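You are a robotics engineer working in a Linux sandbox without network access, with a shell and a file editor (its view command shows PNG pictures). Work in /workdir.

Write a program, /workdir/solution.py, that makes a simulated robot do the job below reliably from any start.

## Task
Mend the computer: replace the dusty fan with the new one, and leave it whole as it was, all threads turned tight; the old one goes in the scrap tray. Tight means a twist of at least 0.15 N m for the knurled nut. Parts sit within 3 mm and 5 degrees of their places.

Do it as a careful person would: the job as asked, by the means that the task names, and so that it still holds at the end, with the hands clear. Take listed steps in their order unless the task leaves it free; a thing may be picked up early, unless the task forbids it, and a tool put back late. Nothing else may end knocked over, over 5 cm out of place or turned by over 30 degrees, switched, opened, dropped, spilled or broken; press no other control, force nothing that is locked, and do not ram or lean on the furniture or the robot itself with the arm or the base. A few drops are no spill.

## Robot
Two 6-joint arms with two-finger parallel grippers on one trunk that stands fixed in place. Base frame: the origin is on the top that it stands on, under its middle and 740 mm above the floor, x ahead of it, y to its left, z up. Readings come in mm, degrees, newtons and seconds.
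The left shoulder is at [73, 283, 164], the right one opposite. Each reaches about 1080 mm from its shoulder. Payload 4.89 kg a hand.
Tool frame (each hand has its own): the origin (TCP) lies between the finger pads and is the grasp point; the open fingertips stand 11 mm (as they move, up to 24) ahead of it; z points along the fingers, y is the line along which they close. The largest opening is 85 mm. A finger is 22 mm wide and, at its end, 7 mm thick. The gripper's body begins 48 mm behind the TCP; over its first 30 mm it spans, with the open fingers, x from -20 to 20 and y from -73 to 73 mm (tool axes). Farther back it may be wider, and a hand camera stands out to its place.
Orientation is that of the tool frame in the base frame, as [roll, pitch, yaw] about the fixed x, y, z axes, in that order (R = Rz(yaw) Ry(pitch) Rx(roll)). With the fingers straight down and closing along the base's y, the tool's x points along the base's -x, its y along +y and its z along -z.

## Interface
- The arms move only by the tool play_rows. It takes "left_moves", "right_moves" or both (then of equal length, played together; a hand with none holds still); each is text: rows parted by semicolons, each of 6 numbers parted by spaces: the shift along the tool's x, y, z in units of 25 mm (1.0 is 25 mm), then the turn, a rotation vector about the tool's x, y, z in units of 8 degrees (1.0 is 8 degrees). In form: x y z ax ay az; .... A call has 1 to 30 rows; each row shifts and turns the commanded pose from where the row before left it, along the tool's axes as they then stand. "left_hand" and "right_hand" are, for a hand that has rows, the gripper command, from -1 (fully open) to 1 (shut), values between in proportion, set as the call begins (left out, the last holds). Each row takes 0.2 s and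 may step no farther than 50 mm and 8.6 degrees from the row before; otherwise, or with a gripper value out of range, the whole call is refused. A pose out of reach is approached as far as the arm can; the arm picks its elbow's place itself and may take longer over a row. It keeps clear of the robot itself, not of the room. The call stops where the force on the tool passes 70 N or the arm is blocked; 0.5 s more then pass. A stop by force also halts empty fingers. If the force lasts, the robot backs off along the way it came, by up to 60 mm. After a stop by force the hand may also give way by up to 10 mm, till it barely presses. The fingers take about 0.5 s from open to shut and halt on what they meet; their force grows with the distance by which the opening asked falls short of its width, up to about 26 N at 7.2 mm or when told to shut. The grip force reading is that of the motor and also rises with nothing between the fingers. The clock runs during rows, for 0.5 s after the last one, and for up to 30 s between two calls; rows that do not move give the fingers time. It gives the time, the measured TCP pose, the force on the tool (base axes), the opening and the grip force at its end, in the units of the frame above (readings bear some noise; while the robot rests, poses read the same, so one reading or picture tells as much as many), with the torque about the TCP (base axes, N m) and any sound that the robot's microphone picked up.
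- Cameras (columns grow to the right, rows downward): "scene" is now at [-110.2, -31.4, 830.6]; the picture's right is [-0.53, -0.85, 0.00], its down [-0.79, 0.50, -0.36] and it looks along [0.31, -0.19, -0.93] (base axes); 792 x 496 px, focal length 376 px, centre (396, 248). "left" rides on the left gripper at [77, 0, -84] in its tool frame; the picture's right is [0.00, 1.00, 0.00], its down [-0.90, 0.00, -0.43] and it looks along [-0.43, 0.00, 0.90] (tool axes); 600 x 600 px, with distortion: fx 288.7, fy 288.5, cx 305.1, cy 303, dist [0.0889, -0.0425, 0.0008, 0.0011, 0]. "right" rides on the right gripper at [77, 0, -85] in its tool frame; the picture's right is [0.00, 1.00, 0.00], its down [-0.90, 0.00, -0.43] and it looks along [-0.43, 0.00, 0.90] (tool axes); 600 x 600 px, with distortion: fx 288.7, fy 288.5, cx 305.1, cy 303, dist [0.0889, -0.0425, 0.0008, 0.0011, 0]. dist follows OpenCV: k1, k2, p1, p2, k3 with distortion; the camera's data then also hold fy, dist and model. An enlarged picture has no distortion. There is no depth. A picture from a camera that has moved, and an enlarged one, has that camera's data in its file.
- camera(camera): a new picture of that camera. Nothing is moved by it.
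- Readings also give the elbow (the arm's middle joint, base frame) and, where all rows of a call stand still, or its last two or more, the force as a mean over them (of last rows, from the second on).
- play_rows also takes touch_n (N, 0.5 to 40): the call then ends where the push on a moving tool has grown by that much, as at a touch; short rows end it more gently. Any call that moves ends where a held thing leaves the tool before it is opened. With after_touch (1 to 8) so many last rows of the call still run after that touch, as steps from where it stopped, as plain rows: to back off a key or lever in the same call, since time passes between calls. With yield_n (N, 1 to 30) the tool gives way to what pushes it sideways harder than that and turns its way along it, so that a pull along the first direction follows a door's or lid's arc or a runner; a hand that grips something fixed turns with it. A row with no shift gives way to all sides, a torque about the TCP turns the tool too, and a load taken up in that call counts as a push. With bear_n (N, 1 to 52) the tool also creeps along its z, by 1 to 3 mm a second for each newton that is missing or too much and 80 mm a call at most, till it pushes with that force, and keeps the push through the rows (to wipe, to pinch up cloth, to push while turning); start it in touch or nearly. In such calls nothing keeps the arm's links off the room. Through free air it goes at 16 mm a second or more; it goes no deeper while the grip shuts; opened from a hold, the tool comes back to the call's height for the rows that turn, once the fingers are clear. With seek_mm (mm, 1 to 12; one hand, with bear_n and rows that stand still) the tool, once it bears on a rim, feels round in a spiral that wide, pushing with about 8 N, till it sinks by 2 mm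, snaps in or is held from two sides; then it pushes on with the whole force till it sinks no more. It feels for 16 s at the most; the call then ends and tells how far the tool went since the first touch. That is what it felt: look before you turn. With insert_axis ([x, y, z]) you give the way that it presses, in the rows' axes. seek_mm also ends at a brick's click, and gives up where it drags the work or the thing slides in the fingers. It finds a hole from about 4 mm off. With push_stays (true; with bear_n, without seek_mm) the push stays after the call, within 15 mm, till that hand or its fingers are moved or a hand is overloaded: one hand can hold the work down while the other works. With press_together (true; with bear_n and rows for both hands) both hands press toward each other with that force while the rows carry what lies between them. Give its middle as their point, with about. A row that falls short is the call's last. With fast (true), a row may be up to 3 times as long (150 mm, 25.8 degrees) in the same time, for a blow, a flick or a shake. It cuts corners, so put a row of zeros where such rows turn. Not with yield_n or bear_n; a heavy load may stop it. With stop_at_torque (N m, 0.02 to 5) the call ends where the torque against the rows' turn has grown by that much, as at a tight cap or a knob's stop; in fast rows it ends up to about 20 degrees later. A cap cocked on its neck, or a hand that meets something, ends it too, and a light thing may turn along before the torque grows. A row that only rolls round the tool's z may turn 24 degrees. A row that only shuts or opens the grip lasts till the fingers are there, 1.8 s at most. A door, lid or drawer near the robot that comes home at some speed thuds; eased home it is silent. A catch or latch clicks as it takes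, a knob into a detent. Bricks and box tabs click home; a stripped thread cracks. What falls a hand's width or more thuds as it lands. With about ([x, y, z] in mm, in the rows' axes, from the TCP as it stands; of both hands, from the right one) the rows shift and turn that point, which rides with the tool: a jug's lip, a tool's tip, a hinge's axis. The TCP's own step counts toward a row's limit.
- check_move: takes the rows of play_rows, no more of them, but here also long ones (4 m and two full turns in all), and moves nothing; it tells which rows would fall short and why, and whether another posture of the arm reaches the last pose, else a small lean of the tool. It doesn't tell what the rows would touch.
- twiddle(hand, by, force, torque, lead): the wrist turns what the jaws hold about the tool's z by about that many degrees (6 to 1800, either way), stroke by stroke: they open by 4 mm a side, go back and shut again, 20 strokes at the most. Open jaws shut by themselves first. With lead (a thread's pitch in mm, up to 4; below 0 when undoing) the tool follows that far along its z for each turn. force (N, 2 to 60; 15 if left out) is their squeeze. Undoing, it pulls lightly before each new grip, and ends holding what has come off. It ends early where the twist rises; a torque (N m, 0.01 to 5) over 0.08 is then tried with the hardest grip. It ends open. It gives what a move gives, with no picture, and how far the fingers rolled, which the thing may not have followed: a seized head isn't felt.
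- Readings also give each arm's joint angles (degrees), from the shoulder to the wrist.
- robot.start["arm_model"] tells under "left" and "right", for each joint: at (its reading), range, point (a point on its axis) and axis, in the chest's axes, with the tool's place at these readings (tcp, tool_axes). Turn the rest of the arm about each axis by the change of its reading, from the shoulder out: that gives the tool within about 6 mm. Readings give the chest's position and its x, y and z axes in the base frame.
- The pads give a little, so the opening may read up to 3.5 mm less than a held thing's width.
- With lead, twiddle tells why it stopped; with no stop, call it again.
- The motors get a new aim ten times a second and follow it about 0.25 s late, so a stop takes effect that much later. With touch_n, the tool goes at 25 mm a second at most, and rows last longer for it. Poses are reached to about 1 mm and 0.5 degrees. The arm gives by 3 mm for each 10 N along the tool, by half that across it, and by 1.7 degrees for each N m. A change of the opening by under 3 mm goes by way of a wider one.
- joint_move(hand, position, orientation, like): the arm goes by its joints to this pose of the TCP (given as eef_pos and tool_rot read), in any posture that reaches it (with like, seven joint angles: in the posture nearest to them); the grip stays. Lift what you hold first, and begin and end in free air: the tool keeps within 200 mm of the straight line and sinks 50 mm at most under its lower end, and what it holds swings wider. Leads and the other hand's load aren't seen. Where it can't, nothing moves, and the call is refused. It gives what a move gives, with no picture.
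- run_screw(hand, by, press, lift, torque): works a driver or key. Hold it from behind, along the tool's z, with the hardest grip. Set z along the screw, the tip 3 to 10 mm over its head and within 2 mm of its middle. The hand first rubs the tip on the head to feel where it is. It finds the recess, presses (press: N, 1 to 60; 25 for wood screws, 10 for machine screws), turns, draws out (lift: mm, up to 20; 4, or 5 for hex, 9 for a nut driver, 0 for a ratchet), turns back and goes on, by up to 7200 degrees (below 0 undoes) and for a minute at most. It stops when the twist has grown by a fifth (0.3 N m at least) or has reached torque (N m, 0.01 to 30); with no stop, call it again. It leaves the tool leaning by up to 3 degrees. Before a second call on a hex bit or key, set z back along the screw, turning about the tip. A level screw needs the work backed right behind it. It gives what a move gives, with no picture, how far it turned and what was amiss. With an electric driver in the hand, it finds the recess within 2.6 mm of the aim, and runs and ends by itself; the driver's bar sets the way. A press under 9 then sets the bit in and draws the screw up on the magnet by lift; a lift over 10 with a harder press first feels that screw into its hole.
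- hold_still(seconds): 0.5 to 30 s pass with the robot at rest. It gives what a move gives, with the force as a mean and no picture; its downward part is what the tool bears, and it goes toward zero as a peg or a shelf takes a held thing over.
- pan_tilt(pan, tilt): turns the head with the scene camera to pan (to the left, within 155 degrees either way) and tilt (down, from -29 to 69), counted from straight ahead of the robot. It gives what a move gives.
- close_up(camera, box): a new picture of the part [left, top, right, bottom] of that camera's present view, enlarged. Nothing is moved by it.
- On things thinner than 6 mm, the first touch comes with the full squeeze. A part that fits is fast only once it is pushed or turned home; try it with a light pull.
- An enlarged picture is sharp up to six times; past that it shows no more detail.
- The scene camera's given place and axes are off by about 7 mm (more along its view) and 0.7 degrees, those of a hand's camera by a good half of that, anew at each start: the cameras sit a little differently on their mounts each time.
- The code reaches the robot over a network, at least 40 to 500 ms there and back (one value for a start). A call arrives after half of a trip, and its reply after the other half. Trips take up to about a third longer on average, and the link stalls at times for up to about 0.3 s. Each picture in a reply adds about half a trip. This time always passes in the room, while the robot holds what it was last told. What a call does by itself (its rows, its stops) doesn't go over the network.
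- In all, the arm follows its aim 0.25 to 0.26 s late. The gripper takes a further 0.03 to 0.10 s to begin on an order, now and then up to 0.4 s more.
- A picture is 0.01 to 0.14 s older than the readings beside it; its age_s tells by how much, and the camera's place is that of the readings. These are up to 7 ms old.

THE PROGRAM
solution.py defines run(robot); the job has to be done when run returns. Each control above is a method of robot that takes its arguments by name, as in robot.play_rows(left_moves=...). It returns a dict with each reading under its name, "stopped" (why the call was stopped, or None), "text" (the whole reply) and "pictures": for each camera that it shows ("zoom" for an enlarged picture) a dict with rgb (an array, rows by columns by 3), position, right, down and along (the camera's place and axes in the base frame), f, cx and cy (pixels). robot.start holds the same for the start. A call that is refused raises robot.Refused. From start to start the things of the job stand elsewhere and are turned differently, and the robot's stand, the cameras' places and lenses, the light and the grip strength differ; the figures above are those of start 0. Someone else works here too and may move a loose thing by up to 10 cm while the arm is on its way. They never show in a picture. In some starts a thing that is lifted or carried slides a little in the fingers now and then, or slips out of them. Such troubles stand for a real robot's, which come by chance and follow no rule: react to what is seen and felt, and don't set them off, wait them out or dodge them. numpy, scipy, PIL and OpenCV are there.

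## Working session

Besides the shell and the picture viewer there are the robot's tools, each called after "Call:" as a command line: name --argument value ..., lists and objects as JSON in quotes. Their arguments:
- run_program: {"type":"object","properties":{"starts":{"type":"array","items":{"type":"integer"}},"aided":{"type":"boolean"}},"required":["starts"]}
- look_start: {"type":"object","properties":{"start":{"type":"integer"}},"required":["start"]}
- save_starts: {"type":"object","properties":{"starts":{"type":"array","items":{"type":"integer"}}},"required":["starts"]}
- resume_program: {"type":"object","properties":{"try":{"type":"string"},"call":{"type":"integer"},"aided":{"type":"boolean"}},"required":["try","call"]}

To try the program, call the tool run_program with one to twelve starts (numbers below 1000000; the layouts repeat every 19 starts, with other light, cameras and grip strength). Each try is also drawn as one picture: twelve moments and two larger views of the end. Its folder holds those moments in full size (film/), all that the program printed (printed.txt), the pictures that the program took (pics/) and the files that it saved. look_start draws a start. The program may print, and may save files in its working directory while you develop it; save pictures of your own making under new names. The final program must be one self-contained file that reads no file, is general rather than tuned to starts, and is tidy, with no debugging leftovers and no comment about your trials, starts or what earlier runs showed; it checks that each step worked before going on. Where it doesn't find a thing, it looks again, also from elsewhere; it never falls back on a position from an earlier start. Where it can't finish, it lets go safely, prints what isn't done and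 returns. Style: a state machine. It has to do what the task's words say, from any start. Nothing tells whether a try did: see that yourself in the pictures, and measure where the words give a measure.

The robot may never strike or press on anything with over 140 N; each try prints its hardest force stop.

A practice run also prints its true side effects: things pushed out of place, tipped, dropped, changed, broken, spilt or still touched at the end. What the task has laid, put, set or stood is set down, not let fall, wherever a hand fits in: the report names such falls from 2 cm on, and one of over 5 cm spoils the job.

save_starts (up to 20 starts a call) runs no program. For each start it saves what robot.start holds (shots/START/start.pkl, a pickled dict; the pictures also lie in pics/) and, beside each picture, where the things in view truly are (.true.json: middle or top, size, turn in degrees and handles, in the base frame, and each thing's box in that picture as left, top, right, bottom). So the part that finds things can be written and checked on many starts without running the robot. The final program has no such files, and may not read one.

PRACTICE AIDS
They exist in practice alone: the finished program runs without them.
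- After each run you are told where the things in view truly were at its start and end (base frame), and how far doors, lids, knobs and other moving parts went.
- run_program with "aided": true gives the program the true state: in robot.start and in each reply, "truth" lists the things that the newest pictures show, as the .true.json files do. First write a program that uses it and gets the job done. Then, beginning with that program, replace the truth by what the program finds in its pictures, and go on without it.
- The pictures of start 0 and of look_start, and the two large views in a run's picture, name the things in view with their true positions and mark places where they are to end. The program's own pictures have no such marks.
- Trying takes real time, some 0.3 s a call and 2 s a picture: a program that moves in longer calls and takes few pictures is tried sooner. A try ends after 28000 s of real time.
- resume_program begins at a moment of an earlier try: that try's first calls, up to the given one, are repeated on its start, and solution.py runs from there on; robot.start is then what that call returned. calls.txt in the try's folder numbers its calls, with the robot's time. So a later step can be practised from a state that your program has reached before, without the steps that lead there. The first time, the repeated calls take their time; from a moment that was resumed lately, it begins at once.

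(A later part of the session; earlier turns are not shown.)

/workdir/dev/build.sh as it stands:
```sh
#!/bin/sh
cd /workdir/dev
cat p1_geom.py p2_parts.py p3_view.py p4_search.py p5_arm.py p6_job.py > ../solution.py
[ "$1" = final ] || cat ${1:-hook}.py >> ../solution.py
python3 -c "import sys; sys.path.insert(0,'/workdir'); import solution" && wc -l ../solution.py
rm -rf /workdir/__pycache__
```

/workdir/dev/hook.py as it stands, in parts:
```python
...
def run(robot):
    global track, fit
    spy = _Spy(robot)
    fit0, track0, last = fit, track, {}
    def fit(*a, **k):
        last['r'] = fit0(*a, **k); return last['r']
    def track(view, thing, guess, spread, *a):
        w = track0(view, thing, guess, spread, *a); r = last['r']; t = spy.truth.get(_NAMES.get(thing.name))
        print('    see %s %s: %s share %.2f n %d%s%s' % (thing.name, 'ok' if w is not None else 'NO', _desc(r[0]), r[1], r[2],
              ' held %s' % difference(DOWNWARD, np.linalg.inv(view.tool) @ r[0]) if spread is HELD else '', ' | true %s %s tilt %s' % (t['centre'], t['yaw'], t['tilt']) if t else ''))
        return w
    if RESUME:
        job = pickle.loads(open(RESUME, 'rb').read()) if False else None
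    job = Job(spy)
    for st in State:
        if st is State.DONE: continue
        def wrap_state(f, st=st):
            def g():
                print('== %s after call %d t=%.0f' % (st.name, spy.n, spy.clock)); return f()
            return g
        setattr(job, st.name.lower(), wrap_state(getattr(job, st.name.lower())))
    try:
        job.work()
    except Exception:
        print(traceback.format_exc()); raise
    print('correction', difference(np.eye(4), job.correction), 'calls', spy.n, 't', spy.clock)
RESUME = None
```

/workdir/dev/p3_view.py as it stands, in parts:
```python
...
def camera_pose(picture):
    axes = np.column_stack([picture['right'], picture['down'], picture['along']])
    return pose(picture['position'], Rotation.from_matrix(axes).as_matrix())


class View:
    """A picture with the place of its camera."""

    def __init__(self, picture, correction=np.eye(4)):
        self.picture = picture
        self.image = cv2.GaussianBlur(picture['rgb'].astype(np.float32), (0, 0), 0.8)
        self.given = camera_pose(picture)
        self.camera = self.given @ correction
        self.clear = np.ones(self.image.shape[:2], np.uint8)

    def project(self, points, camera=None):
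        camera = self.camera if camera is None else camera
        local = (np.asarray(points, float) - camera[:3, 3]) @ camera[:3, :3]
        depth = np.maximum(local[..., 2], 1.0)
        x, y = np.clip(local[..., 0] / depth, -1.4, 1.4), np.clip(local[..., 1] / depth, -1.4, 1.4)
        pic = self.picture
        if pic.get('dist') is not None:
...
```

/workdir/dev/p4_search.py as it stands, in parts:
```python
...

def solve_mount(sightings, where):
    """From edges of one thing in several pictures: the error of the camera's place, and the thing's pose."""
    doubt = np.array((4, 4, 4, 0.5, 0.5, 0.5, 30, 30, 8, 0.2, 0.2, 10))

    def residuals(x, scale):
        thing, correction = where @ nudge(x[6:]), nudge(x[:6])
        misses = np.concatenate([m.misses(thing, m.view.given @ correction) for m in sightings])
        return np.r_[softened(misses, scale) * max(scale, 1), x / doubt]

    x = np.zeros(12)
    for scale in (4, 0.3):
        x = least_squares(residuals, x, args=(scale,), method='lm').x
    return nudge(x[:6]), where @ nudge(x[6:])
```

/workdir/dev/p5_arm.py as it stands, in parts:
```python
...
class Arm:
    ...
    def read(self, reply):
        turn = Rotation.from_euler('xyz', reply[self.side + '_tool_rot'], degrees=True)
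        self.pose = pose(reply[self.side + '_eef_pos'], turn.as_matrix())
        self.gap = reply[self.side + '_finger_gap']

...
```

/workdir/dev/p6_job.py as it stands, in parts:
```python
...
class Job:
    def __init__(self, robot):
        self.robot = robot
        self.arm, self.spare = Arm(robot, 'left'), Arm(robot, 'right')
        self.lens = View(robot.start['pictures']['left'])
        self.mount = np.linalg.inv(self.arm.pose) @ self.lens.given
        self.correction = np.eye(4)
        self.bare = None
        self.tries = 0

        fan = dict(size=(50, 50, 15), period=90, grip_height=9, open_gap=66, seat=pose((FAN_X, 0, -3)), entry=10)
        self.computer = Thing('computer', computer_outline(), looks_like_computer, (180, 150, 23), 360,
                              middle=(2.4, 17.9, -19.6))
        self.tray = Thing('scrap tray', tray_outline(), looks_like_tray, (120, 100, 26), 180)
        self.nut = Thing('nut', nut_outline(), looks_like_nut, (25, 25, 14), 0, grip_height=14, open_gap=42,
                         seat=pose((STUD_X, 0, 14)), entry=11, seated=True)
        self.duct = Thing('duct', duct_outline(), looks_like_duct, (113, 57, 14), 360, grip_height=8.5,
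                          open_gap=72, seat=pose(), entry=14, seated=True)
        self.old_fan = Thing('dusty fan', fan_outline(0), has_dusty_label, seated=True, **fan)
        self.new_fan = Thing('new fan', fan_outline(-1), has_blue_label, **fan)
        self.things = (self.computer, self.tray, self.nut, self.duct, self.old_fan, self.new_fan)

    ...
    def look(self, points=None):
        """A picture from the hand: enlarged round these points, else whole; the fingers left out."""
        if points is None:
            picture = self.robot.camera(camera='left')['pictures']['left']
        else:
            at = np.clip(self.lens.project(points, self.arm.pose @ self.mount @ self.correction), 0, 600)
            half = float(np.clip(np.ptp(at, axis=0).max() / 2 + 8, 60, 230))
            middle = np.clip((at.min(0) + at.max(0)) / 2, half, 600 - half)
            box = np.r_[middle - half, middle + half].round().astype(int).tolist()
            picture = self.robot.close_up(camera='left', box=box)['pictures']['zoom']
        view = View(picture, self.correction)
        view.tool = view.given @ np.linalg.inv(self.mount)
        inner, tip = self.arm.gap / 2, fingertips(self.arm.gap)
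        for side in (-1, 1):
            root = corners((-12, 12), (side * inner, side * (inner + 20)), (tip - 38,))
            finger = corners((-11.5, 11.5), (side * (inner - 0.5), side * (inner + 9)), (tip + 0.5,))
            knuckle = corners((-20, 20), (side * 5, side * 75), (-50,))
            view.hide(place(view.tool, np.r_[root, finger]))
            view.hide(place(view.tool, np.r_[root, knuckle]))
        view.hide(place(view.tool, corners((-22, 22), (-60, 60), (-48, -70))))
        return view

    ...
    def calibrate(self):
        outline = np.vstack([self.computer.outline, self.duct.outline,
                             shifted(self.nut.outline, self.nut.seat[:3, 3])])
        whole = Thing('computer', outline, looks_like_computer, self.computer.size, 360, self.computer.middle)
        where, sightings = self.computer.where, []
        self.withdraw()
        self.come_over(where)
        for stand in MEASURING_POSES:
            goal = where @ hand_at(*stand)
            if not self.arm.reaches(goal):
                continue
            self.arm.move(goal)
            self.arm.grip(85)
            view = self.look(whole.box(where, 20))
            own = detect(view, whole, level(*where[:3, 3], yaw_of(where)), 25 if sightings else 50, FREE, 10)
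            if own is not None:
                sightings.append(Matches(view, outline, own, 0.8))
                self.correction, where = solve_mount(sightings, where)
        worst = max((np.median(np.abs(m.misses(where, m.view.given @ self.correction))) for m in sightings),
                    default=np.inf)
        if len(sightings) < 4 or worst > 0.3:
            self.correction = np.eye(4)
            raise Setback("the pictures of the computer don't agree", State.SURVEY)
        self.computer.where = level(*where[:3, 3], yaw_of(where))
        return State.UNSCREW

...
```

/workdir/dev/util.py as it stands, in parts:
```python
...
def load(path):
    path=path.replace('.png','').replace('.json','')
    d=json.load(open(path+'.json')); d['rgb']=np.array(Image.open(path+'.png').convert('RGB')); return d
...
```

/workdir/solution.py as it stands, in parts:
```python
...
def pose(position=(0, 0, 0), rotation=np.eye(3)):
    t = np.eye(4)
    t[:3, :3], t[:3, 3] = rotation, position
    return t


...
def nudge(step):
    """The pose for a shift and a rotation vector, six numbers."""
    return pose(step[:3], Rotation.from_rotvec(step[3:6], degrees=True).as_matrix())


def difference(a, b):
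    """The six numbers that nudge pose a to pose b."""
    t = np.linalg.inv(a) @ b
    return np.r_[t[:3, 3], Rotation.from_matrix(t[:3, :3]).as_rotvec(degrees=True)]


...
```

```bash
cd /workdir; cut -c1-250 runs/017_start9/printed.txt | sed -n 300,420p | sed "s/{'camera': 'left', 'box'://; s/stopped in row/STOP/; s/the force on the tool changed.*//"
```

```text
    see computer ok: [246.8 126.9  53.8] yaw -88.9 tilt 0.2 share 0.97 n 177 | true [264.0, 126.0, 37.0] -89.0 tilt 0
      #225 t=330 rows2  -> [246.8, 93.9, 95.6] [179.9, -1.6, -99.1] F[-0.2, 0.0, -0.7] Tz0.02 gap 24.2 j6 119 
      #226 t=330 rows2  -> [246.5, 93.7, 94.3] [179.9, -1.6, -99.1] F[1.4, 0.3, 0.3] Tz-0.01 gap 24.2 j6 119 
      #227 t=331 rows2  -> [245.5, 94.0, 94.3] [179.9, -1.6, -99.1] F[-0.1, 0.2, -0.6] Tz-0.02 gap 24.2 j6 119 
      #228 t=332 rows2  -> [245.5, 92.8, 95.4] [179.8, -1.6, -99.1] F[0.8, 0.6, -0.3] Tz0.01 gap 24.2 j6 120 
      #229 t=333 rows2  -> [245.5, 92.8, 95.4] [179.9, -1.6, -99.1] F[-0.3, -0.8, 0.1] Tz0.01 gap 24.2 j6 120 
      #230 t=334 rows2  -> [245.5, 92.8, 95.4] [179.9, -1.6, -99.1] F[0.5, 0.2, 0.1] Tz-0.02 gap 24.2 j6 120 
      #231 t=336 rows6 {'touch_n': 6} -> [246.1, 94.0, 91.9] [179.9, -1.6, -99.1] F[0.9, -0.4, 0.8] Tz0.01 gap 24.2 j6 119 ['STOP 4 (left hand): 
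      #232 t=337 rows5 {'touch_n': 6} -> [246.2, 94.3, 85.8] [-179.8, -1.3, -99.0] F[3.9, 3.1, 0.6] Tz-0.05 gap 24.2 j6 120 ['STOP 5 (left hand): 
      #233 t=338 rows2 {'touch_n': 6} -> [246.1, 94.2, 85.8] [-179.7, -1.2, -99.0] F[4.3, 3.2, 0.4] Tz0.00 gap 24.2 j6 120 ['STOP 2 (left hand): 
      #234 t=340 rows3 {'left_hand': 0.0117647058823529} -> [246.2, 94.2, 85.8] [-179.8, -1.2, -99.0] F[0.5, -0.1, 0.6] Tz0.04 gap 42.3 j6 120 
== RUN_NUT after call 234 t=340
      #235 t=341 rows3 {'left_hand': 0.0117647058823529} -> [246.2, 94.2, 85.8] [-179.8, -1.2, -99.0] F[0.3, -0.5, 0.2] Tz0.03 gap 42.3 j6 120 
      #236 t=342 rows2  -> [244.6, 93.3, 87.3] [179.1, -1.1, -69.4] F[0.7, -0.7, 0.0] Tz0.01 gap 42.3 j6 149 
      #237 close_up  [93, 132, 451, 490]}
    see computer ok: [246.7 126.6  54. ] yaw -89.1 tilt 0.2 share 0.90 n 235 | true [264.0, 126.0, 37.0] -89.0 tilt 0
    see nut ok: [247.2  94.2  72.9] yaw -89.1 tilt 0.2 share 1.00 n 48 | true [246.0, 96.0, 65.0] 157.0 tilt 0
      #238 t=344 rows2  -> [247.4, 94.8, 86.8] [180.0, -0.1, -69.4] F[0.4, 1.0, 0.7] Tz-0.01 gap 42.3 j6 150 
      #239 t=344 rows2  -> [247.3, 94.9, 86.7] [180.0, -0.1, -69.5] F[-0.1, 0.2, -0.4] Tz-0.02 gap 42.3 j6 150 
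      #240 t=345 rows2  -> [247.3, 94.9, 86.7] [180.0, -0.1, -69.5] F[0.4, -0.2, 0.3] Tz-0.02 gap 42.3 j6 150 
      #241 t=346 rows2  -> [247.5, 93.2, 86.7] [180.0, -0.1, -69.5] F[0.3, 1.3, 0.0] Tz-0.02 gap 42.3 j6 150 
      #242 t=347 rows2  -> [247.7, 94.2, 86.8] [180.0, -0.1, -69.5] F[-0.2, 1.0, -0.9] Tz-0.01 gap 42.3 j6 150 
      #243 t=349 rows3 {'left_hand': 0.49411764705882355} -> [247.1, 93.9, 86.7] [179.8, 0.0, -69.5] F[-3.7, 0.4, 0.4] Tz-0.02 gap 24.2 j6 150 
      #244 t=353 rows13 {'bear_n': 4, 'stop_at_torque': 0.08} -> [248.2, 94.9, 85.4] [-179.9, 0.1, -9.4] F[-0.3, 2.0, 2.9] Tz-0.01 gap 24.4 j6 -150 
      #245 t=355 rows3 {'left_hand': 0.0117647058823529} -> [248.2, 94.9, 85.4] [-179.9, 0.1, -9.4] F[-0.9, 0.3, 0.4] Tz-0.03 gap 41.4 j6 -150 
      #246 t=358 rows13  -> [247.3, 94.3, 84.3] [-179.9, -0.1, -68.8] F[-0.5, 0.5, 1.1] Tz-0.02 gap 41.4 j6 150 
      #247 close_up  [98, 125, 465, 492]}
    see computer ok: [247.3 125.9  54. ] yaw -88.8 tilt 0.2 share 0.87 n 223 | true [265.0, 125.0, 37.0] -89.0 tilt 0
    see nut ok: [248.   93.5  72.3] yaw -88.8 tilt 0.2 share 0.98 n 48 | true [247.0, 95.0, 64.0] -143.0 tilt 0
      #248 t=359 rows2  -> [248.4, 94.2, 85.6] [-179.9, -0.1, -69.1] F[0.6, -0.9, 0.2] Tz0.02 gap 41.4 j6 150 
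      #249 t=360 rows2  -> [248.1, 93.1, 85.4] [-179.9, -0.1, -69.1] F[-0.1, 0.1, 0.0] Tz0.02 gap 41.4 j6 150 
      #250 t=361 rows3 {'left_hand': 0.49411764705882355} -> [247.9, 93.0, 85.5] [-179.9, -0.1, -69.1] F[0.6, 0.8, 0.5] Tz0.01 gap 24.0 j6 150 
      #251 t=366 rows13 {'bear_n': 4, 'stop_at_torque': 0.08} -> [249.5, 93.3, 84.2] [-179.8, -0.4, -9.2] F[2.6, 3.1, 3.2] Tz0.02 gap 24.0 j6 -150 
      #252 t=368 rows3 {'left_hand': 0.0117647058823529} -> [249.6, 93.3, 84.2] [-179.9, -0.4, -9.3] F[0.3, -1.0, -0.6] Tz0.01 gap 41.8 j6 -150 
      #253 t=371 rows13  -> [247.6, 92.3, 83.2] [-179.8, 0.0, -68.9] F[-0.4, 0.1, -0.6] Tz-0.01 gap 41.8 j6 151 
      #254 close_up  [97, 128, 463, 494]}
    see computer ok: [248.2 124.6  54. ] yaw -88.2 tilt 0.2 share 0.86 n 221 | true [266.0, 124.0, 37.0] -88.0 tilt 0
    see nut ok: [249.3  92.2  71.7] yaw -88.2 tilt 0.2 share 0.96 n 48 | true [249.0, 94.0, 64.0] -84.0 tilt 0
      #255 t=372 rows2  -> [248.6, 93.3, 85.2] [-179.8, 0.0, -69.2] F[-0.3, -0.1, 0.2] Tz0.00 gap 41.8 j6 150 
      #256 t=373 rows2  -> [249.5, 92.2, 85.0] [-179.8, 0.0, -69.2] F[0.2, -0.1, 0.2] Tz0.01 gap 41.8 j6 150 
      #257 t=374 rows3 {'left_hand': 0.49411764705882355} -> [249.0, 92.0, 85.3] [179.9, 0.1, -69.2] F[-2.2, 0.7, 1.2] Tz-0.01 gap 24.1 j6 150 
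      #258 t=379 rows13 {'bear_n': 4, 'stop_at_torque': 0.08} -> [250.6, 92.9, 83.9] [-179.9, -0.1, -9.1] F[2.8, 3.0, 1.1] Tz0.01 gap 24.1 j6 -150 
      #259 t=381 rows3 {'left_hand': 0.0117647058823529} -> [250.6, 92.9, 83.8] [-179.9, -0.1, -9.1] F[0.2, -0.5, 0.2] Tz-0.01 gap 41.7 j6 -150 
      #260 t=384 rows13  -> [249.8, 92.7, 83.2] [180.0, -0.2, -69.1] F[0.0, 0.0, 0.1] Tz-0.03 gap 41.7 j6 150 
      #261 close_up  [101, 128, 466, 493]}
    see computer ok: [249.4 124.   54. ] yaw -87.8 tilt 0.2 share 0.86 n 217 | true [267.0, 124.0, 37.0] -88.0 tilt 0
    see nut ok: [250.7  91.6  70.9] yaw -87.8 tilt 0.2 share 0.98 n 48 | true [250.0, 93.0, 63.0] -23.0 tilt 0
      #262 t=385 rows2  -> [250.7, 91.7, 84.0] [180.0, -0.1, -69.1] F[-0.7, 0.6, -1.0] Tz0.01 gap 41.7 j6 150 
      #263 t=386 rows3 {'left_hand': 0.49411764705882355} -> [250.0, 91.6, 84.1] [179.8, 0.0, -69.2] F[-2.8, -0.4, 0.9] Tz-0.01 gap 24.2 j6 150 
      #264 t=390 rows13 {'bear_n': 4, 'stop_at_torque': 0.08} -> [252.1, 92.1, 82.9] [-179.8, -0.3, -9.0] F[2.6, 2.8, 2.2] Tz-0.01 gap 24.2 j6 -150 
      #265 t=391 rows3 {'left_hand': 0.0117647058823529} -> [250.9, 91.2, 81.9] [-179.8, -0.3, -9.0] F[0.2, 0.4, -0.7] Tz-0.06 gap 41.6 j6 -150 
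      #266 t=394 rows13  -> [250.8, 91.7, 81.1] [-179.9, 0.1, -69.0] F[-0.4, 0.5, -0.7] Tz0.01 gap 41.6 j6 150 
      #267 close_up  [100, 128, 467, 496]}
    see computer ok: [250.1 123.4  53.9] yaw -87.3 tilt 0.2 share 0.90 n 213 | true [268.0, 123.0, 37.0] -87.0 tilt 0
    see nut ok: [251.7  91.   70.2] yaw -87.3 tilt 0.2 share 0.98 n 48 | true [251.0, 92.0, 62.0] 37.0 tilt 0
      #268 t=396 rows2  -> [251.5, 91.5, 84.2] [-179.9, 0.1, -69.3] F[0.6, 0.0, -0.2] Tz0.00 gap 41.6 j6 150 
      #269 t=397 rows3 {'left_hand': 0.49411764705882355} -> [251.0, 91.3, 84.3] [179.9, 0.1, -69.3] F[-1.8, 0.1, -0.2] Tz-0.02 gap 24.2 j6 150 
      #270 t=401 rows13 {'bear_n': 4, 'stop_at_torque': 0.08} -> [251.0, 92.3, 83.0] [-180.0, 0.0, -9.3] F[-1.0, 5.3, 3.3] Tz0.00 gap 24.2 j6 -150 
      #271 t=402 rows3 {'left_hand': 0.0117647058823529} -> [251.0, 92.3, 83.0] [-180.0, 0.0, -9.4] F[0.8, 1.1, -0.7] Tz-0.02 gap 41.6 j6 -150 
      #272 t=406 rows13  -> [251.2, 90.8, 81.9] [-180.0, -0.1, -68.7] F[0.7, 0.3, 0.3] Tz0.01 gap 41.6 j6 150 
      #273 close_up  [100, 130, 464, 495]}
    see computer ok: [250.1 123.1  54.1] yaw -87.5 tilt 0.2 share 0.89 n 213 | true [267.0, 123.0, 37.0] -88.0 tilt 0
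    see nut ok: [251.6  90.7  69.6] yaw -87.5 tilt 0.2 share 0.96 n 48 | true [251.0, 92.0, 62.0] 97.0 tilt 0
      #274 t=407 rows2  -> [251.1, 90.9, 82.9] [180.0, -0.1, -68.9] F[0.2, 0.3, 0.3] Tz0.04 gap 41.6 j6 150 
      #275 t=408 rows2  -> [251.0, 90.8, 83.8] [180.0, -0.1, -68.9] F[0.0, -0.7, -0.5] Tz-0.02 gap 41.6 j6 150 
      #276 t=409 rows2  -> [252.3, 91.7, 83.8] [180.0, -0.1, -68.9] F[-0.8, 0.3, -0.6] Tz-0.04 gap 41.6 j6 150 
      #277 t=410 rows2  -> [252.2, 90.7, 83.8] [180.0, -0.1, -68.9] F[1.1, 0.2, -0.4] Tz0.03 gap 41.6 j6 150 
      #278 t=411 rows2  -> [251.0, 90.7, 83.8] [180.0, -0.1, -68.9] F[-0.2, 0.3, 0.0] Tz0.01 gap 41.6 j6 150 
      #279 t=412 rows2  -> [252.1, 90.8, 84.7] [180.0, -0.1, -68.9] F[0.0, -0.4, -0.4] Tz-0.03 gap 41.6 j6 150 
      #280 t=413 rows3 {'left_hand': 0.49411764705882355} -> [250.9, 90.8, 84.4] [179.7, 0.0, -69.0] F[-3.4, 0.3, 1.3] Tz0.00 gap 24.0 j6 150 
      #281 t=418 rows13 {'bear_n': 4, 'stop_at_torque': 0.08} -> [252.1, 91.9, 82.7] [-179.7, -0.1, -8.9] F[0.8, 7.2, 3.0] Tz0.00 gap 24.0 j6 -150 
      #282 t=420 rows3 {'left_hand': 0.0117647058823529} -> [252.1, 91.9, 82.7] [-179.8, -0.1, -9.1] F[1.2, -0.9, -0.1] Tz0.00 gap 41.7 j6 -150 
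      #283 t=423 rows13  -> [251.5, 90.0, 81.2] [179.9, 0.0, -68.9] F[0.6, 0.2, -0.3] Tz-0.03 gap 41.7 j6 150 
      #284 close_up  [99, 131, 465, 497]}
    see computer ok: [250.6 123.   54.3] yaw -87.3 tilt 0.2 share 0.90 n 213 | true [268.0, 123.0, 37.0] -87.0 tilt 0
    see nut ok: [252.2  90.6  69.2] yaw -87.3 tilt 0.2 share 0.96 n 48 | true [251.0, 92.0, 61.0] 157.0 tilt 0
      #285 t=424 rows2  -> [251.7, 90.3, 82.9] [179.9, 0.0, -69.1] F[-0.7, -0.2, 0.1] Tz0.02 gap 41.7 j6 150 
      #286 t=425 rows2  -> [252.2, 90.1, 82.8] [179.9, 0.0, -69.1] F[0.2, 0.1, -0.1] Tz0.02 gap 41.7 j6 150 
      #287 t=427 rows3 {'left_hand': 0.49411764705882355} -> [252.2, 90.1, 82.9] [179.9, 0.0, -69.1] F[0.3, -0.7, 0.9] Tz0.02 gap 24.0 j6 150 
      #288 t=431 rows13 {'bear_n': 4, 'stop_at_torque': 0.08} -> [253.7, 90.4, 81.6] [-179.9, -0.2, -9.3] F[1.3, 5.0, 3.3] Tz0.01 gap 24.0 j6 -150 
      #289 t=433 rows3 {'left_hand': 0.0117647058823529} -> [253.7, 90.4, 81.6] [-179.9, -0.2, -9.4] F[-0.1, 0.3, -0.3] Tz-0.01 gap 41.6 j6 -150 
      #290 t=436 rows13  -> [252.2, 90.5, 79.8] [-180.0, -0.1, -68.8] F[0.3, -0.2, -0.2] Tz0.00 gap 41.6 j6 150 
      #291 close_up  [99, 130, 468, 499]}
    see computer ok: [251.5 121.7  53.9] yaw -86.6 tilt 0.2 share 0.89 n 211 | true [269.0, 122.0, 37.0] -87.0 tilt 0
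    see nut ok: [253.4  89.4  68. ] yaw -86.6 tilt 0.2 share 0.96 n 48 | true [253.0, 91.0, 60.0] -144.0 tilt 0
      #292 t=437 rows2  -> [253.2, 89.8, 81.6] [-180.0, -0.1, -68.8] F[-0.9, -0.2, 0.1] Tz-0.01 gap 41.6 j6 150 
== TIGHTEN after call 292 t=437
      #293 t=438 rows3 {'left_hand': 0.0117647058823529} -> [253.2, 89.8, 81.6] [-180.0, -0.1, -68.9] F[0.3, 0.3, -0.3] Tz-0.02 gap 41.6 j6 150 
      #294 t=440 rows4  -> [253.7, 89.5, 81.4] [-179.8, -0.1, -159.1] F[0.2, -0.6, 0.3] Tz0.04 gap 41.6 j6 60 
      #295 close_up  [161, 118, 581, 538]}
    see computer ok: [251.5 121.5  54.3] yaw -86.6 tilt 0.2 share 0.94 n 186 | true [269.0, 122.0, 37.0] -87.0 tilt 0
    see nut ok: [253.5  89.2  68.3] yaw -86.6 tilt 0.2 share 1.00 n 48 | true [253.0, 91.0, 60.0] -144.0 tilt 0
      #296 t=442 rows3 {'left_hand': 1.0} -> [253.4, 90.6, 80.9] [179.9, -0.1, -159.0] F[-1.3, 3.1, 1.1] Tz0.04 gap 23.7 j6 60 
      #297 t=448 rows30 {'stop_at_torque': 0.25} -> [253.2, 89.7, 80.7] [-179.9, -0.1, 120.3] F[-1.7, 0.2, 1.6] Tz-0.22 gap 23.7 j6 -20 ['STOP 21 (left hand): the torque grew by the amount asked; the commanded pose is now the measured one']
      #298 t=449 rows3 {'left_hand': 0.0117647058823529} -> [253.2, 89.7, 80.7] [-179.9, -0.1, 120.4] F[0.2, 0.2, -0.6] Tz-0.04 gap 41.9 j6 -20 
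      #299 t=450 rows4  -> [253.5, 89.6, 80.9] [180.0, -0.1, -158.8] F[-0.2, -0.5, 0.0] Tz-0.02 gap 41.9 j6 60 
      #300 close_up  [159, 118, 580, 539]}
    see computer ok: [251.4 121.3  54.2] yaw -86.6 tilt 0.1 share 0.95 n 186 | true [269.0, 121.0, 37.0] -87.0 tilt 0
    see nut ok: [253.4  88.9  68. ] yaw -86.6 tilt 0.1 share 1.00 n 48 | true [253.0, 90.0, 60.0] 136.0 tilt 0
      #301 t=452 rows2  -> [253.4, 89.5, 81.8] [-180.0, -0.1, -159.1] F[0.2, -0.6, 1.0] Tz0.04 gap 42.4 j6 60 
      #302 t=453 rows3 {'left_hand': 1.0} -> [252.7, 90.4, 81.7] [179.8, -0.1, -159.0] F[-1.0, 3.3, -0.1] Tz-0.03 gap 24.7 j6 60 
      #303 t=454 rows30 {'stop_at_torque': 0.2} -> [252.9, 90.4, 81.7] [179.8, -0.2, -161.6] F[-0.3, 1.0, 0.5] Tz-0.06 gap 24.7 j6 58 ['STOP 3 (left hand): the torque grew by the amount asked; the commanded pose is now the measured one']
      #304 t=455 rows3 {'left_hand': 0.0117647058823529} -> [252.9, 90.4, 81.7] [179.8, -0.2, -161.6] F[0.4, -0.3, 0.2] Tz0.00 gap 42.1 j6 58 
      #305 t=456 rows1  -> [252.8, 90.4, 81.7] [179.8, -0.2, -159.2] F[0.0, 0.3, 0.0] Tz0.03 gap 42.1 j6 60 
      #306 close_up  [158, 120, 575, 537]}
    see computer ok: [250.9 121.4  54.1] yaw -86.7 tilt 0.1 share 0.96 n 186 | true [269.0, 121.0, 37.0] -87.0 tilt 0
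    see nut ok: [252.8  89.1  68. ] yaw -86.7 tilt 0.1 share 0.96 n 48 | true [253.0, 90.0, 60.0] 130.0 tilt 0
      #307 t=457 rows2  -> [253.6, 89.6, 81.6] [179.8, -0.2, -159.2] F[0.4, -0.7, -1.1] Tz-0.03 gap 42.1 j6 60 
      #308 t=458 rows2  -> [252.6, 89.9, 82.6] [179.8, -0.2, -159.2] F[0.0, -0.3, -0.4] Tz0.01 gap 42.1 j6 60 
      #309 t=459 rows2  -> [253.0, 89.5, 82.1] [179.8, -0.2, -159.2] F[-0.5, 0.1, -1.0] Tz0.00 gap 42.1 j6 60 
== INSPECT after call 309 t=459
      #310 t=462 rows14  -> [265.0, -233.7, 108.0] [-180.0, 0.2, -159.2] F[0.0, -0.7, -0.2] Tz-0.01 gap 42.1 j6 82 
      #311 close_up  [125, 53, 527, 455]}
    see scrap tray ok: [ 265.7 -232.6   28.8] yaw -90.1 tilt 0.0 share 0.73 n 135 | true [266.0, -231.0, 13.0] -90.0 tilt 0
      #312 close_up  [169, 132, 461, 424]}
    see dusty fan ok: [ 269.5 -235.8   19.5] yaw -60.3 tilt 0.0 share 0.98 n 180 | true [269.0, -234.0, 12.0] -150.0 tilt 0
      #313 t=466 rows14  -> [250.8, 120.5, 151.4] [-179.9, 0.1, -159.2] F[0.2, -0.6, 1.5] Tz0.03 gap 42.1 j6 56 
      #314 close_up  [113, 37, 534, 459]}
    see computer ok: [251.3 121.3  54.2] yaw -86.7 tilt 0.1 share 0.96 n 247 | true [269.0, 121.0, 37.0] -87.0 tilt 0
      #315 close_up  [159, 128, 456, 425]}
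    see computer ok: [251.3 121.1  54.2] yaw -86.7 tilt 0.1 share 0.96 n 247 | true [269.0, 121.0, 37.0] -87.0 tilt 0
```

```bash
cd /workdir; ls runs/017_start9 runs/017_start9/pics | head -30; head -20 runs/017_start9/calls.txt | cut -c1-160; cat > dev/t8.py <<'EOF'
import re, json, glob, sys, numpy as np
from scipy.spatial.transform import Rotation as R
np.set_printoptions(suppress=True, precision=2, linewidth=200)
run=sys.argv[1]
L=open(f'runs/{run}/printed.txt').read().split('\n')
poses=[];last=None
for l in L:
    m=re.search(r'-> \[(.*?)\] \[(.*?)\]',l)
    if m: last=(np.array(eval('['+m[1]+']')),np.array(eval('['+m[2]+']')))
    if re.search(r'#\d+ (close_up|camera)',l) and 'left' in l: poses.append(last)
files=[f for f in sorted(glob.glob(f'runs/{run}/pics/*.json')) if 'true' not in f and ('zoom' in f or 'left' in f)]
print(len(poses),len(files))
files=files[-len(poses):]
A=[];b=[]
for (p,r),f in zip(poses,files):
    j=json.load(open(f)); Rm=R.from_euler('xyz',r,degrees=True).as_matrix()
    C=np.column_stack([j['right'],j['down'],j['along']])
    d=np.array(j['position'])-p
    A.append(np.c_[Rm,np.eye(3)]); b.append(d)
    print(f[-14:],p,r,Rm.T@d,R.from_matrix(Rm.T@C).as_euler('xyz',degrees=True),j.get('age_s'))
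A=np.vstack(A);b=np.concatenate(b);x=np.linalg.lstsq(A,b,rcond=None)[0];print(x,np.abs(A@x-b).max(),(A@x-b).std())
EOF
python3 dev/t8.py 017_start9
```

```text
runs/017_start9:
calls.txt
film
film.png
pics
printed.txt
solution.py

runs/017_start9/pics:
000_left.json
000_left.png
000_right.json
000_right.png
000_scene.json
000_scene.png
007_scene.json
007_scene.png
013_zoom.json
013_zoom.png
018_zoom.json
018_zoom.png
023_zoom.json
023_zoom.png
028_zoom.json
028_zoom.png
032_zoom.json
032_zoom.png
036_zoom.json
036_zoom.png
038_zoom.json
1 2.4 s play_rows
2 7.7 s play_rows
3 8.9 s play_rows
4 10.7 s play_rows
5 11.9 s pan_tilt
6 11.9 s camera
7 17.3 s play_rows
8 17.4 s check_move
9 19.1 s play_rows
10 20.3 s play_rows
11 20.4 s close_up
12 21.0 s check_move
13 24.2 s play_rows
14 25.3 s play_rows
15 25.4 s close_up
16 25.9 s check_move
17 29.1 s play_rows
18 30.2 s play_rows
19 30.3 s close_up
20 30.8 s check_move
60 61
/013_zoom.json [279.8 134.3 228.3] [ 180.    0. -180.] [ 76.3  -1.3 -85.6] [-25.42  -0.08  90.03] 0.034
/018_zoom.json [265.4 159.6 156.4] [-179.9  -15.   -90. ] [ 78.4   -0.45 -85.11] [-25.38   0.05  89.98] 0.018
/023_zoom.json [264.8 130.4 128. ] [ 179.8   14.9 -179.7] [ 75.76  -1.2  -85.15] [-25.39  -0.06  89.97] 0.042
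/028_zoom.json [277.1 106.3 135.1] [179.9   0.   90.2] [ 75.8    0.71 -85.5 ] [-25.61  -0.11  89.97] 0.016
/032_zoom.json [247.6 141.1 134.1] [179.8   0.   25. ] [ 76.98   1.33 -85.5 ] [-25.62   0.01  89.98] 0.026
/036_zoom.json [247.5 130.3 149.3] [179.8   0.   25. ] [ 76.84   1.37 -85.4 ] [-25.59   0.04  89.99] 0.038
/038_zoom.json [246.3  98.9 108.8] [-179.9    0.2   -8.9] [ 77.65   1.21 -85.27] [-25.49   0.13  89.97] 0.039
/045_zoom.json [246.5  98.9  82. ] [-179.9    0.2   -8.9] [ 77.59   0.81 -85.57] [-25.5    0.12  89.94] 0.028
/052_zoom.json [247.6  98.4  81.7] [-180.     0.2   -9. ] [ 77.75   1.21 -85.37] [-25.51   0.1   89.93] 0.043
/060_zoom.json [245.6  99.2  82.3] [179.8   0.3  -9.1] [ 77.56   1.07 -85.9 ] [-25.49  -0.05  89.98] 0.045
/069_zoom.json [247.   98.9  83.8] [-179.9    0.1   -9.1] [ 77.93   1.12 -85.74] [-25.47   0.11  89.94] 0.032
/078_zoom.json [247.2  97.6  85.2] [-179.9    0.    -9.2] [ 77.38   0.99 -85.2 ] [-25.5    0.13  89.92] 0.034
/087_zoom.json [247.2  96.6  84.4] [-179.9    0.2   -9.1] [ 77.49   1.16 -85.37] [-25.54   0.05  89.94] 0.025
/096_zoom.json [246.9  96.3  85.8] [179.8   0.2  -9.3] [ 77.72   0.9  -85.47] [-25.48   0.14  89.91] 0.018
/107_zoom.json [248.3  94.6  86.6] [179.9   0.   -9.5] [ 77.51   1.07 -85.5 ] [-25.52   0.04  89.91] 0.019
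/122_zoom.json [484.4 103.5  69.3] [-179.7   -0.2  -69.1] [ 78.23  -0.45 -85.33] [-25.42   0.11  90.03] 0.02
/126_zoom.json [247.4 128.6 149.7] [180.   -0.1 -69.1] [ 78.29  -0.56 -85.46] [-25.47   0.11  89.97] 0.025
/130_zoom.json [246.8 127.1  76.4] [179.5  -0.2 -88.9] [ 77.75  -0.97 -85.44] [-25.42   0.01  89.93] 0.033
/134_zoom.json [247.9 126.5  62.3] [179.5  -0.2 -88.8] [ 78.15  -0.73 -85.24] [-25.42  -0.01  90.04] 0.021
/150_zoom.json [503.3 -10.9  69.6] [-179.9   -0.2  -88.9] [ 78.23  -0.85 -85.33] [-25.43   0.08  89.99] 0.017
/154_zoom.json [ 269.4 -228.1  110. ] [-179.7    0.   -88.9] [ 77.82  -0.85 -85.6 ] [-25.41   0.06  90.  ] 0.021
/157_zoom.json [243.6 128.5 145. ] [-179.7   -0.1  -88.9] [ 78.27  -0.55 -85.26] [-25.38   0.07  89.99] 0.039
/161_zoom.json [244.9 153.6  73.9] [-179.7   -0.1  -88.9] [ 78.17  -0.55 -85.26] [-25.45   0.08  90.  ] 0.031
/170_zoom.json [245.9 154.7  59.4] [-179.7   -0.1  -88.9] [ 77.97  -0.65 -85.26] [-25.45   0.06  90.01] 0.034
/180_zoom.json [ 265.  -235.2   54.9] [-179.9    0.6 -150.3] [ 76.73  -1.   -85.61] [-25.38  -0.07  89.99] 0.045
/188_zoom.json [ 267.1 -230.2  108.2] [-179.9   -0.1 -150.3] [ 76.94  -1.36 -85.26] [-25.42  -0.04  90.  ] 0.03
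/189_zoom.json [ 267.1 -230.2  108.2] [-179.9   -0.1 -150.3] [ 77.02  -1.31 -85.16] [-25.42  -0.03  90.  ] 0.026
/192_zoom.json [256.3 -73.1  83.9] [-179.8   -0.1 -150.3] [ 76.76  -1.61 -85.36] [-25.39   0.01  89.99] 0.023
/196_zoom.json [248.1 -78.8  49.9] [-179.9   -0.1  154.6] [ 75.81  -0.98 -85.37] [-25.47  -0.04  89.99] 0.046
/201_zoom.json [246.1 -78.6  32.6] [-180.    -0.1  154.6] [ 75.45  -0.88 -85.47] [-25.47  -0.14  90.  ] 0.043
/205_zoom.json [245.6 154.1  95.3] [179.7  -0.2 -88.8] [ 77.74  -0.53 -85.23] [-25.39   0.1   90.03] 0.032
/212_zoom.json [245.7 154.4  75.1] [179.7  -0.2 -88.9] [ 78.24  -0.76 -85.33] [-25.36   0.08  89.99] 0.026
/225_zoom.json [246.5 155.  108.6] [-179.9    0.   -88.9] [ 77.93  -0.85 -85.1 ] [-25.42   0.11  89.98] 0.046
/228_zoom.json [502.8  -8.1  91.7] [-180.     0.   -88.9] [ 78.13  -0.6  -85.4 ] [-25.45   0.03  89.99] 0.033
/232_zoom.json [504.2 -11.7  34.6] [179.6   0.1 -88.9] [ 78.09  -0.6  -85.34] [-25.42   0.08  89.97] 0.019
/238_zoom.json [505.7 -11.5  23.8] [179.6   0.1 -88.9] [ 78.29  -0.9  -85.25] [-25.42   0.08  89.98] 0.02
/247_zoom.json [246.7 127.2  94.9] [179.6   0.1 -88.9] [ 77.99  -0.51 -85.24] [-25.4    0.08  89.97] 0.025
/254_zoom.json [245.5 125.3  80. ] [179.6   0.1 -88.9] [ 78.09  -0.71 -84.84] [-25.38   0.08  89.99] 0.047
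/262_zoom.json [246.  128.3 108.1] [179.5  -0.1 -88.9] [ 77.99  -0.56 -85.47] [-25.45   0.04  90.02] 0.024
/265_zoom.json [485.7 103.5  70.6] [-180.    -0.1  -88.9] [ 77.68  -0.61 -85.46] [-25.4    0.06  89.96] 0.045
/269_zoom.json [484.2 102.   42.4] [-179.4   -0.2  -99.1] [ 77.7   -0.73 -85.53] [-25.39   0.08  89.97] 0.018
/272_zoom.json [484.4 103.2  29. ] [-179.5   -0.2  -99.1] [ 77.98  -0.73 -85.53] [-25.4   -0.01  90.  ] 0.023
/275_zoom.json [248.3  93.6 103.8] [179.9  -0.1 -99.1] [ 77.79  -0.74 -85.47] [-25.36   0.04  89.97] 0.025
/281_zoom.json [246.5  92.8  96.4] [179.9  -1.6 -99.1] [ 77.8   -0.89 -85.26] [-25.37   0.09  89.95] 0.015
/294_zoom.json [244.6  93.3  87.3] [179.1  -1.1 -69.4] [ 78.36  -0.38 -85.33] [-25.47   0.08  89.92] 0.037
/305_zoom.json [247.3  94.3  84.3] [-179.9   -0.1  -68.8] [ 78.41  -0.04 -85.56] [-25.43   0.12  90.07] 0.044
/313_zoom.json [247.6  92.3  83.2] [-179.8    0.   -68.9] [ 78.09  -0.18 -85.3 ] [-25.46   0.12  90.06] 0.036
/320_zoom.json [249.8  92.7  83.2] [180.   -0.2 -69.1] [ 78.4   -0.47 -85.23] [-25.5    0.06  90.03] 0.018
/327_zoom.json [250.8  91.7  81.1] [-179.9    0.1  -69. ] [ 77.97   0.06 -85.44] [-25.39   0.1   90.03] 0.034
/333_zoom.json [251.2  90.8  81.9] [-180.    -0.1  -68.7] [ 78.46  -0.17 -85.46] [-25.41   0.08  90.02] 0.047
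/345_zoom.json [251.5  90.   81.2] [179.9   0.  -68.9] [ 78.12  -0.36 -85.4 ] [-25.45   0.12  89.99] 0.042
/353_zoom.json [252.2  90.5  79.8] [-180.    -0.1  -68.8] [ 78.29  -0.15 -85.26] [-25.41   0.09  89.93] 0.041
/357_zoom.json [253.7  89.5  81.4] [-179.8   -0.1 -159.1] [ 76.42  -1.57 -85.36] [-25.39  -0.02  89.92] 0.03
/362_zoom.json [253.5  89.6  80.9] [ 180.    -0.1 -158.8] [ 76.74  -1.4  -85.47] [-25.46  -0.03  90.02] 0.019
/369_zoom.json [252.8  90.4  81.7] [ 179.8   -0.2 -159.2] [ 76.51  -1.24 -85.34] [-25.44  -0.04  89.99] 0.047
/375_zoom.json [ 265.  -233.7  108. ] [-180.     0.2 -159.2] [ 76.7   -1.35 -85.37] [-25.39  -0.06  90.  ] 0.045
/376_zoom.json [ 265.  -233.7  108. ] [-180.     0.2 -159.2] [ 76.57  -1.29 -85.37] [-25.37  -0.1   90.  ] 0.028
/379_zoom.json [250.8 120.5 151.4] [-179.9    0.1 -159.2] [ 76.78  -1.31 -85.43] [-25.44  -0.07  89.98] 0.043
/380_zoom.json [250.8 120.5 151.4] [-179.9    0.1 -159.2] [ 76.81  -1.4  -85.53] [-25.47  -0.05  89.98] 0.016
/381_zoom.json [250.8 120.5 151.4] [-179.9    0.1 -159.2] [ 76.85  -1.5  -85.53] [-25.47  -0.03  89.99] 0.015
[ 76.83  -0.03 -83.81   0.65  -1.19   1.58] 0.5563428512658533 0.15713023415126653
```

```bash
cd /workdir; grep -l twiddle runs/*/solution.py; grep -l yield_n runs/*/solution.py; python3 - <<'EOF'
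import re
def sub(path, old, new, count=1):
    s=open(path).read()
    assert s.count(old)>=1, (path, old)
    open(path,'w').write(s.replace(old,new) if count==0 else s.replace(old,new,count))
sub('dev/p3_view.py','''    """A picture with the place of its camera."""

    def __init__(self, picture, correction=np.eye(4)):
        self.picture = picture
        self.image = cv2.GaussianBlur(picture['rgb'].astype(np.float32), (0, 0), 0.8)
        self.given = camera_pose(picture)
        self.camera = self.given @ correction
''','''    """A picture with the pose of its camera and, for a hand's camera, that of the hand."""

    def __init__(self, picture, tool=None, mount=None):
        self.picture, self.tool = picture, tool
        self.camera = camera_pose(picture) if tool is None else tool @ mount
        self.image = cv2.GaussianBlur(picture['rgb'].astype(np.float32), (0, 0), 0.8)
''')
sub('dev/p4_search.py','''def solve_mount(sightings, where):
    """From edges of one thing in several pictures: the error of the camera's place, and the thing's pose."""''','''def solve_mount(sightings, mount, where):
    """From edges of one thing in several pictures: the camera's pose on the hand, and the thing's pose."""''')
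sub('dev/p4_search.py','''        thing, correction = where @ nudge(x[6:]), nudge(x[:6])
        misses = np.concatenate([m.misses(thing, m.view.given @ correction) for m in sightings])''','''        thing, camera = where @ nudge(x[6:]), mount @ nudge(x[:6])
        misses = np.concatenate([m.misses(thing, m.view.tool @ camera) for m in sightings])''')
sub('dev/p4_search.py','return nudge(x[:6]), where @ nudge(x[6:])','return mount @ nudge(x[:6]), where @ nudge(x[6:])')
sub('dev/p6_job.py','''        self.mount = np.linalg.inv(self.arm.pose) @ self.lens.given
        self.correction = np.eye(4)
''','''        self.mount = self.nominal_mount = np.linalg.inv(self.arm.pose) @ self.lens.camera
''')
sub('dev/p6_job.py','''            picture = self.robot.camera(camera='left')['pictures']['left']
        else:
            at = np.clip(self.lens.project(points, self.arm.pose @ self.mount @ self.correction), 0, 600)''','''            reply = self.robot.camera(camera='left')
        else:
            at = np.clip(self.lens.project(points, self.arm.pose @ self.mount), 0, 600)''')
sub('dev/p6_job.py','''            picture = self.robot.close_up(camera='left', box=box)['pictures']['zoom']
        view = View(picture, self.correction)
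        view.tool = view.given @ np.linalg.inv(self.mount)
''','''            reply = self.robot.close_up(camera='left', box=box)
        self.arm.read(reply)
        view = View(reply['pictures']['left' if points is None else 'zoom'], self.arm.pose, self.mount)
''')
sub('dev/p6_job.py','self.correction, where = solve_mount(sightings, where)','self.mount, where = solve_mount(sightings, self.nominal_mount, where)')
sub('dev/p6_job.py','m.view.given @ self.correction','m.view.tool @ self.mount')
sub('dev/p6_job.py','            self.correction = np.eye(4)\n','            self.mount = self.nominal_mount\n')
sub('dev/hook.py',"difference(np.eye(4), job.correction)","difference(job.nominal_mount, job.mount)")
EOF
grep -n "correction\|\.given" dev/p*.py; dev/build.sh
```

```text
runs/004_start9/solution.py
runs/005_start9/solution.py
runs/006_start9/solution.py
runs/007_start9/solution.py
runs/008_start9/solution.py
runs/009_start9/solution.py
runs/010_start9/solution.py
runs/011_start9/solution.py
runs/012_start9/solution.py
runs/013_start9/solution.py
runs/014_start17/solution.py
runs/015_start17/solution.py
runs/016_start11/solution.py
runs/016_start4/solution.py
runs/004_start9/solution.py
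runs/005_start9/solution.py
runs/006_start9/solution.py
runs/007_start9/solution.py
runs/008_start9/solution.py
runs/009_start9/solution.py
runs/010_start9/solution.py
runs/011_start9/solution.py
runs/012_start9/solution.py
runs/013_start9/solution.py
runs/014_start17/solution.py
runs/015_start17/solution.py
runs/016_start11/solution.py
runs/016_start4/solution.py
1281 ../solution.py
```

```bash
cd /workdir; grep -c twiddle runs/*/calls.txt | grep -v ":0"; grep -h -A3 -i "twiddle" runs/*/printed.txt | cut -c1-260 | head -30; grep -h "yield_n" runs/*/printed.txt | cut -c1-240 | head -12
```

```text
runs/004_start9/calls.txt:3
runs/012_start9/calls.txt:1
runs/013_start9/calls.txt:1
twiddle {'by': -360, 'force': 20, 'lead': -0.8} t 78.0 [245.5 101.5  79.3] [179.1, 0.1, 179.8] F [0.2, -0.6, 0.3] T [-0.03, -0.02, 0.01] gap 37.7 0.2
     > fingers rolled: -360.0
     > strokes: 4
     truth air duct [245.0, 135.0, 46.0] yaw -89.0 tilt 0 [39.0, 53.0]
--
twiddle {'by': -360, 'force': 20, 'lead': -0.8} t 112.2 [245.1 102.1  79.9] [178.9, 0.5, -179.9] F [-0.4, -0.4, 0.3] T [-0.02, 0.0, -0.02] gap 37.7 0.1
     > fingers rolled: -360.0
     > strokes: 4
     truth air duct [244.0, 135.0, 46.0] yaw -90.0 tilt 0 [39.0, 53.0]
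--
twiddle {'by': -360, 'force': 20, 'lead': -0.8} t 145.9 [243.7 102.2  80.4] [178.6, 0.5, -179.6] F [0.0, 0.0, 0.2] T [-0.02, 0.03, 0.01] gap 37.7 0.0
     > fingers rolled: -360.0
     > strokes: 4
     truth air duct [244.0, 135.0, 46.0] yaw -90.0 tilt 0 [39.0, 53.0]
--
twiddle {'by': 90, 'force': 15, 'torque': 0.25, 'lead': 1} t 467.4 [244.9 100.7  80.5] [-179.9, -0.2, 167.4] F [0.1, 0.3, -0.1] T [0.01, 0.02, 0.02] gap 37.2 0.0
     > fingers rolled: 1.0
     > strokes: 2
     > stopped: the twist at the wrist rose to the torque asked for
```

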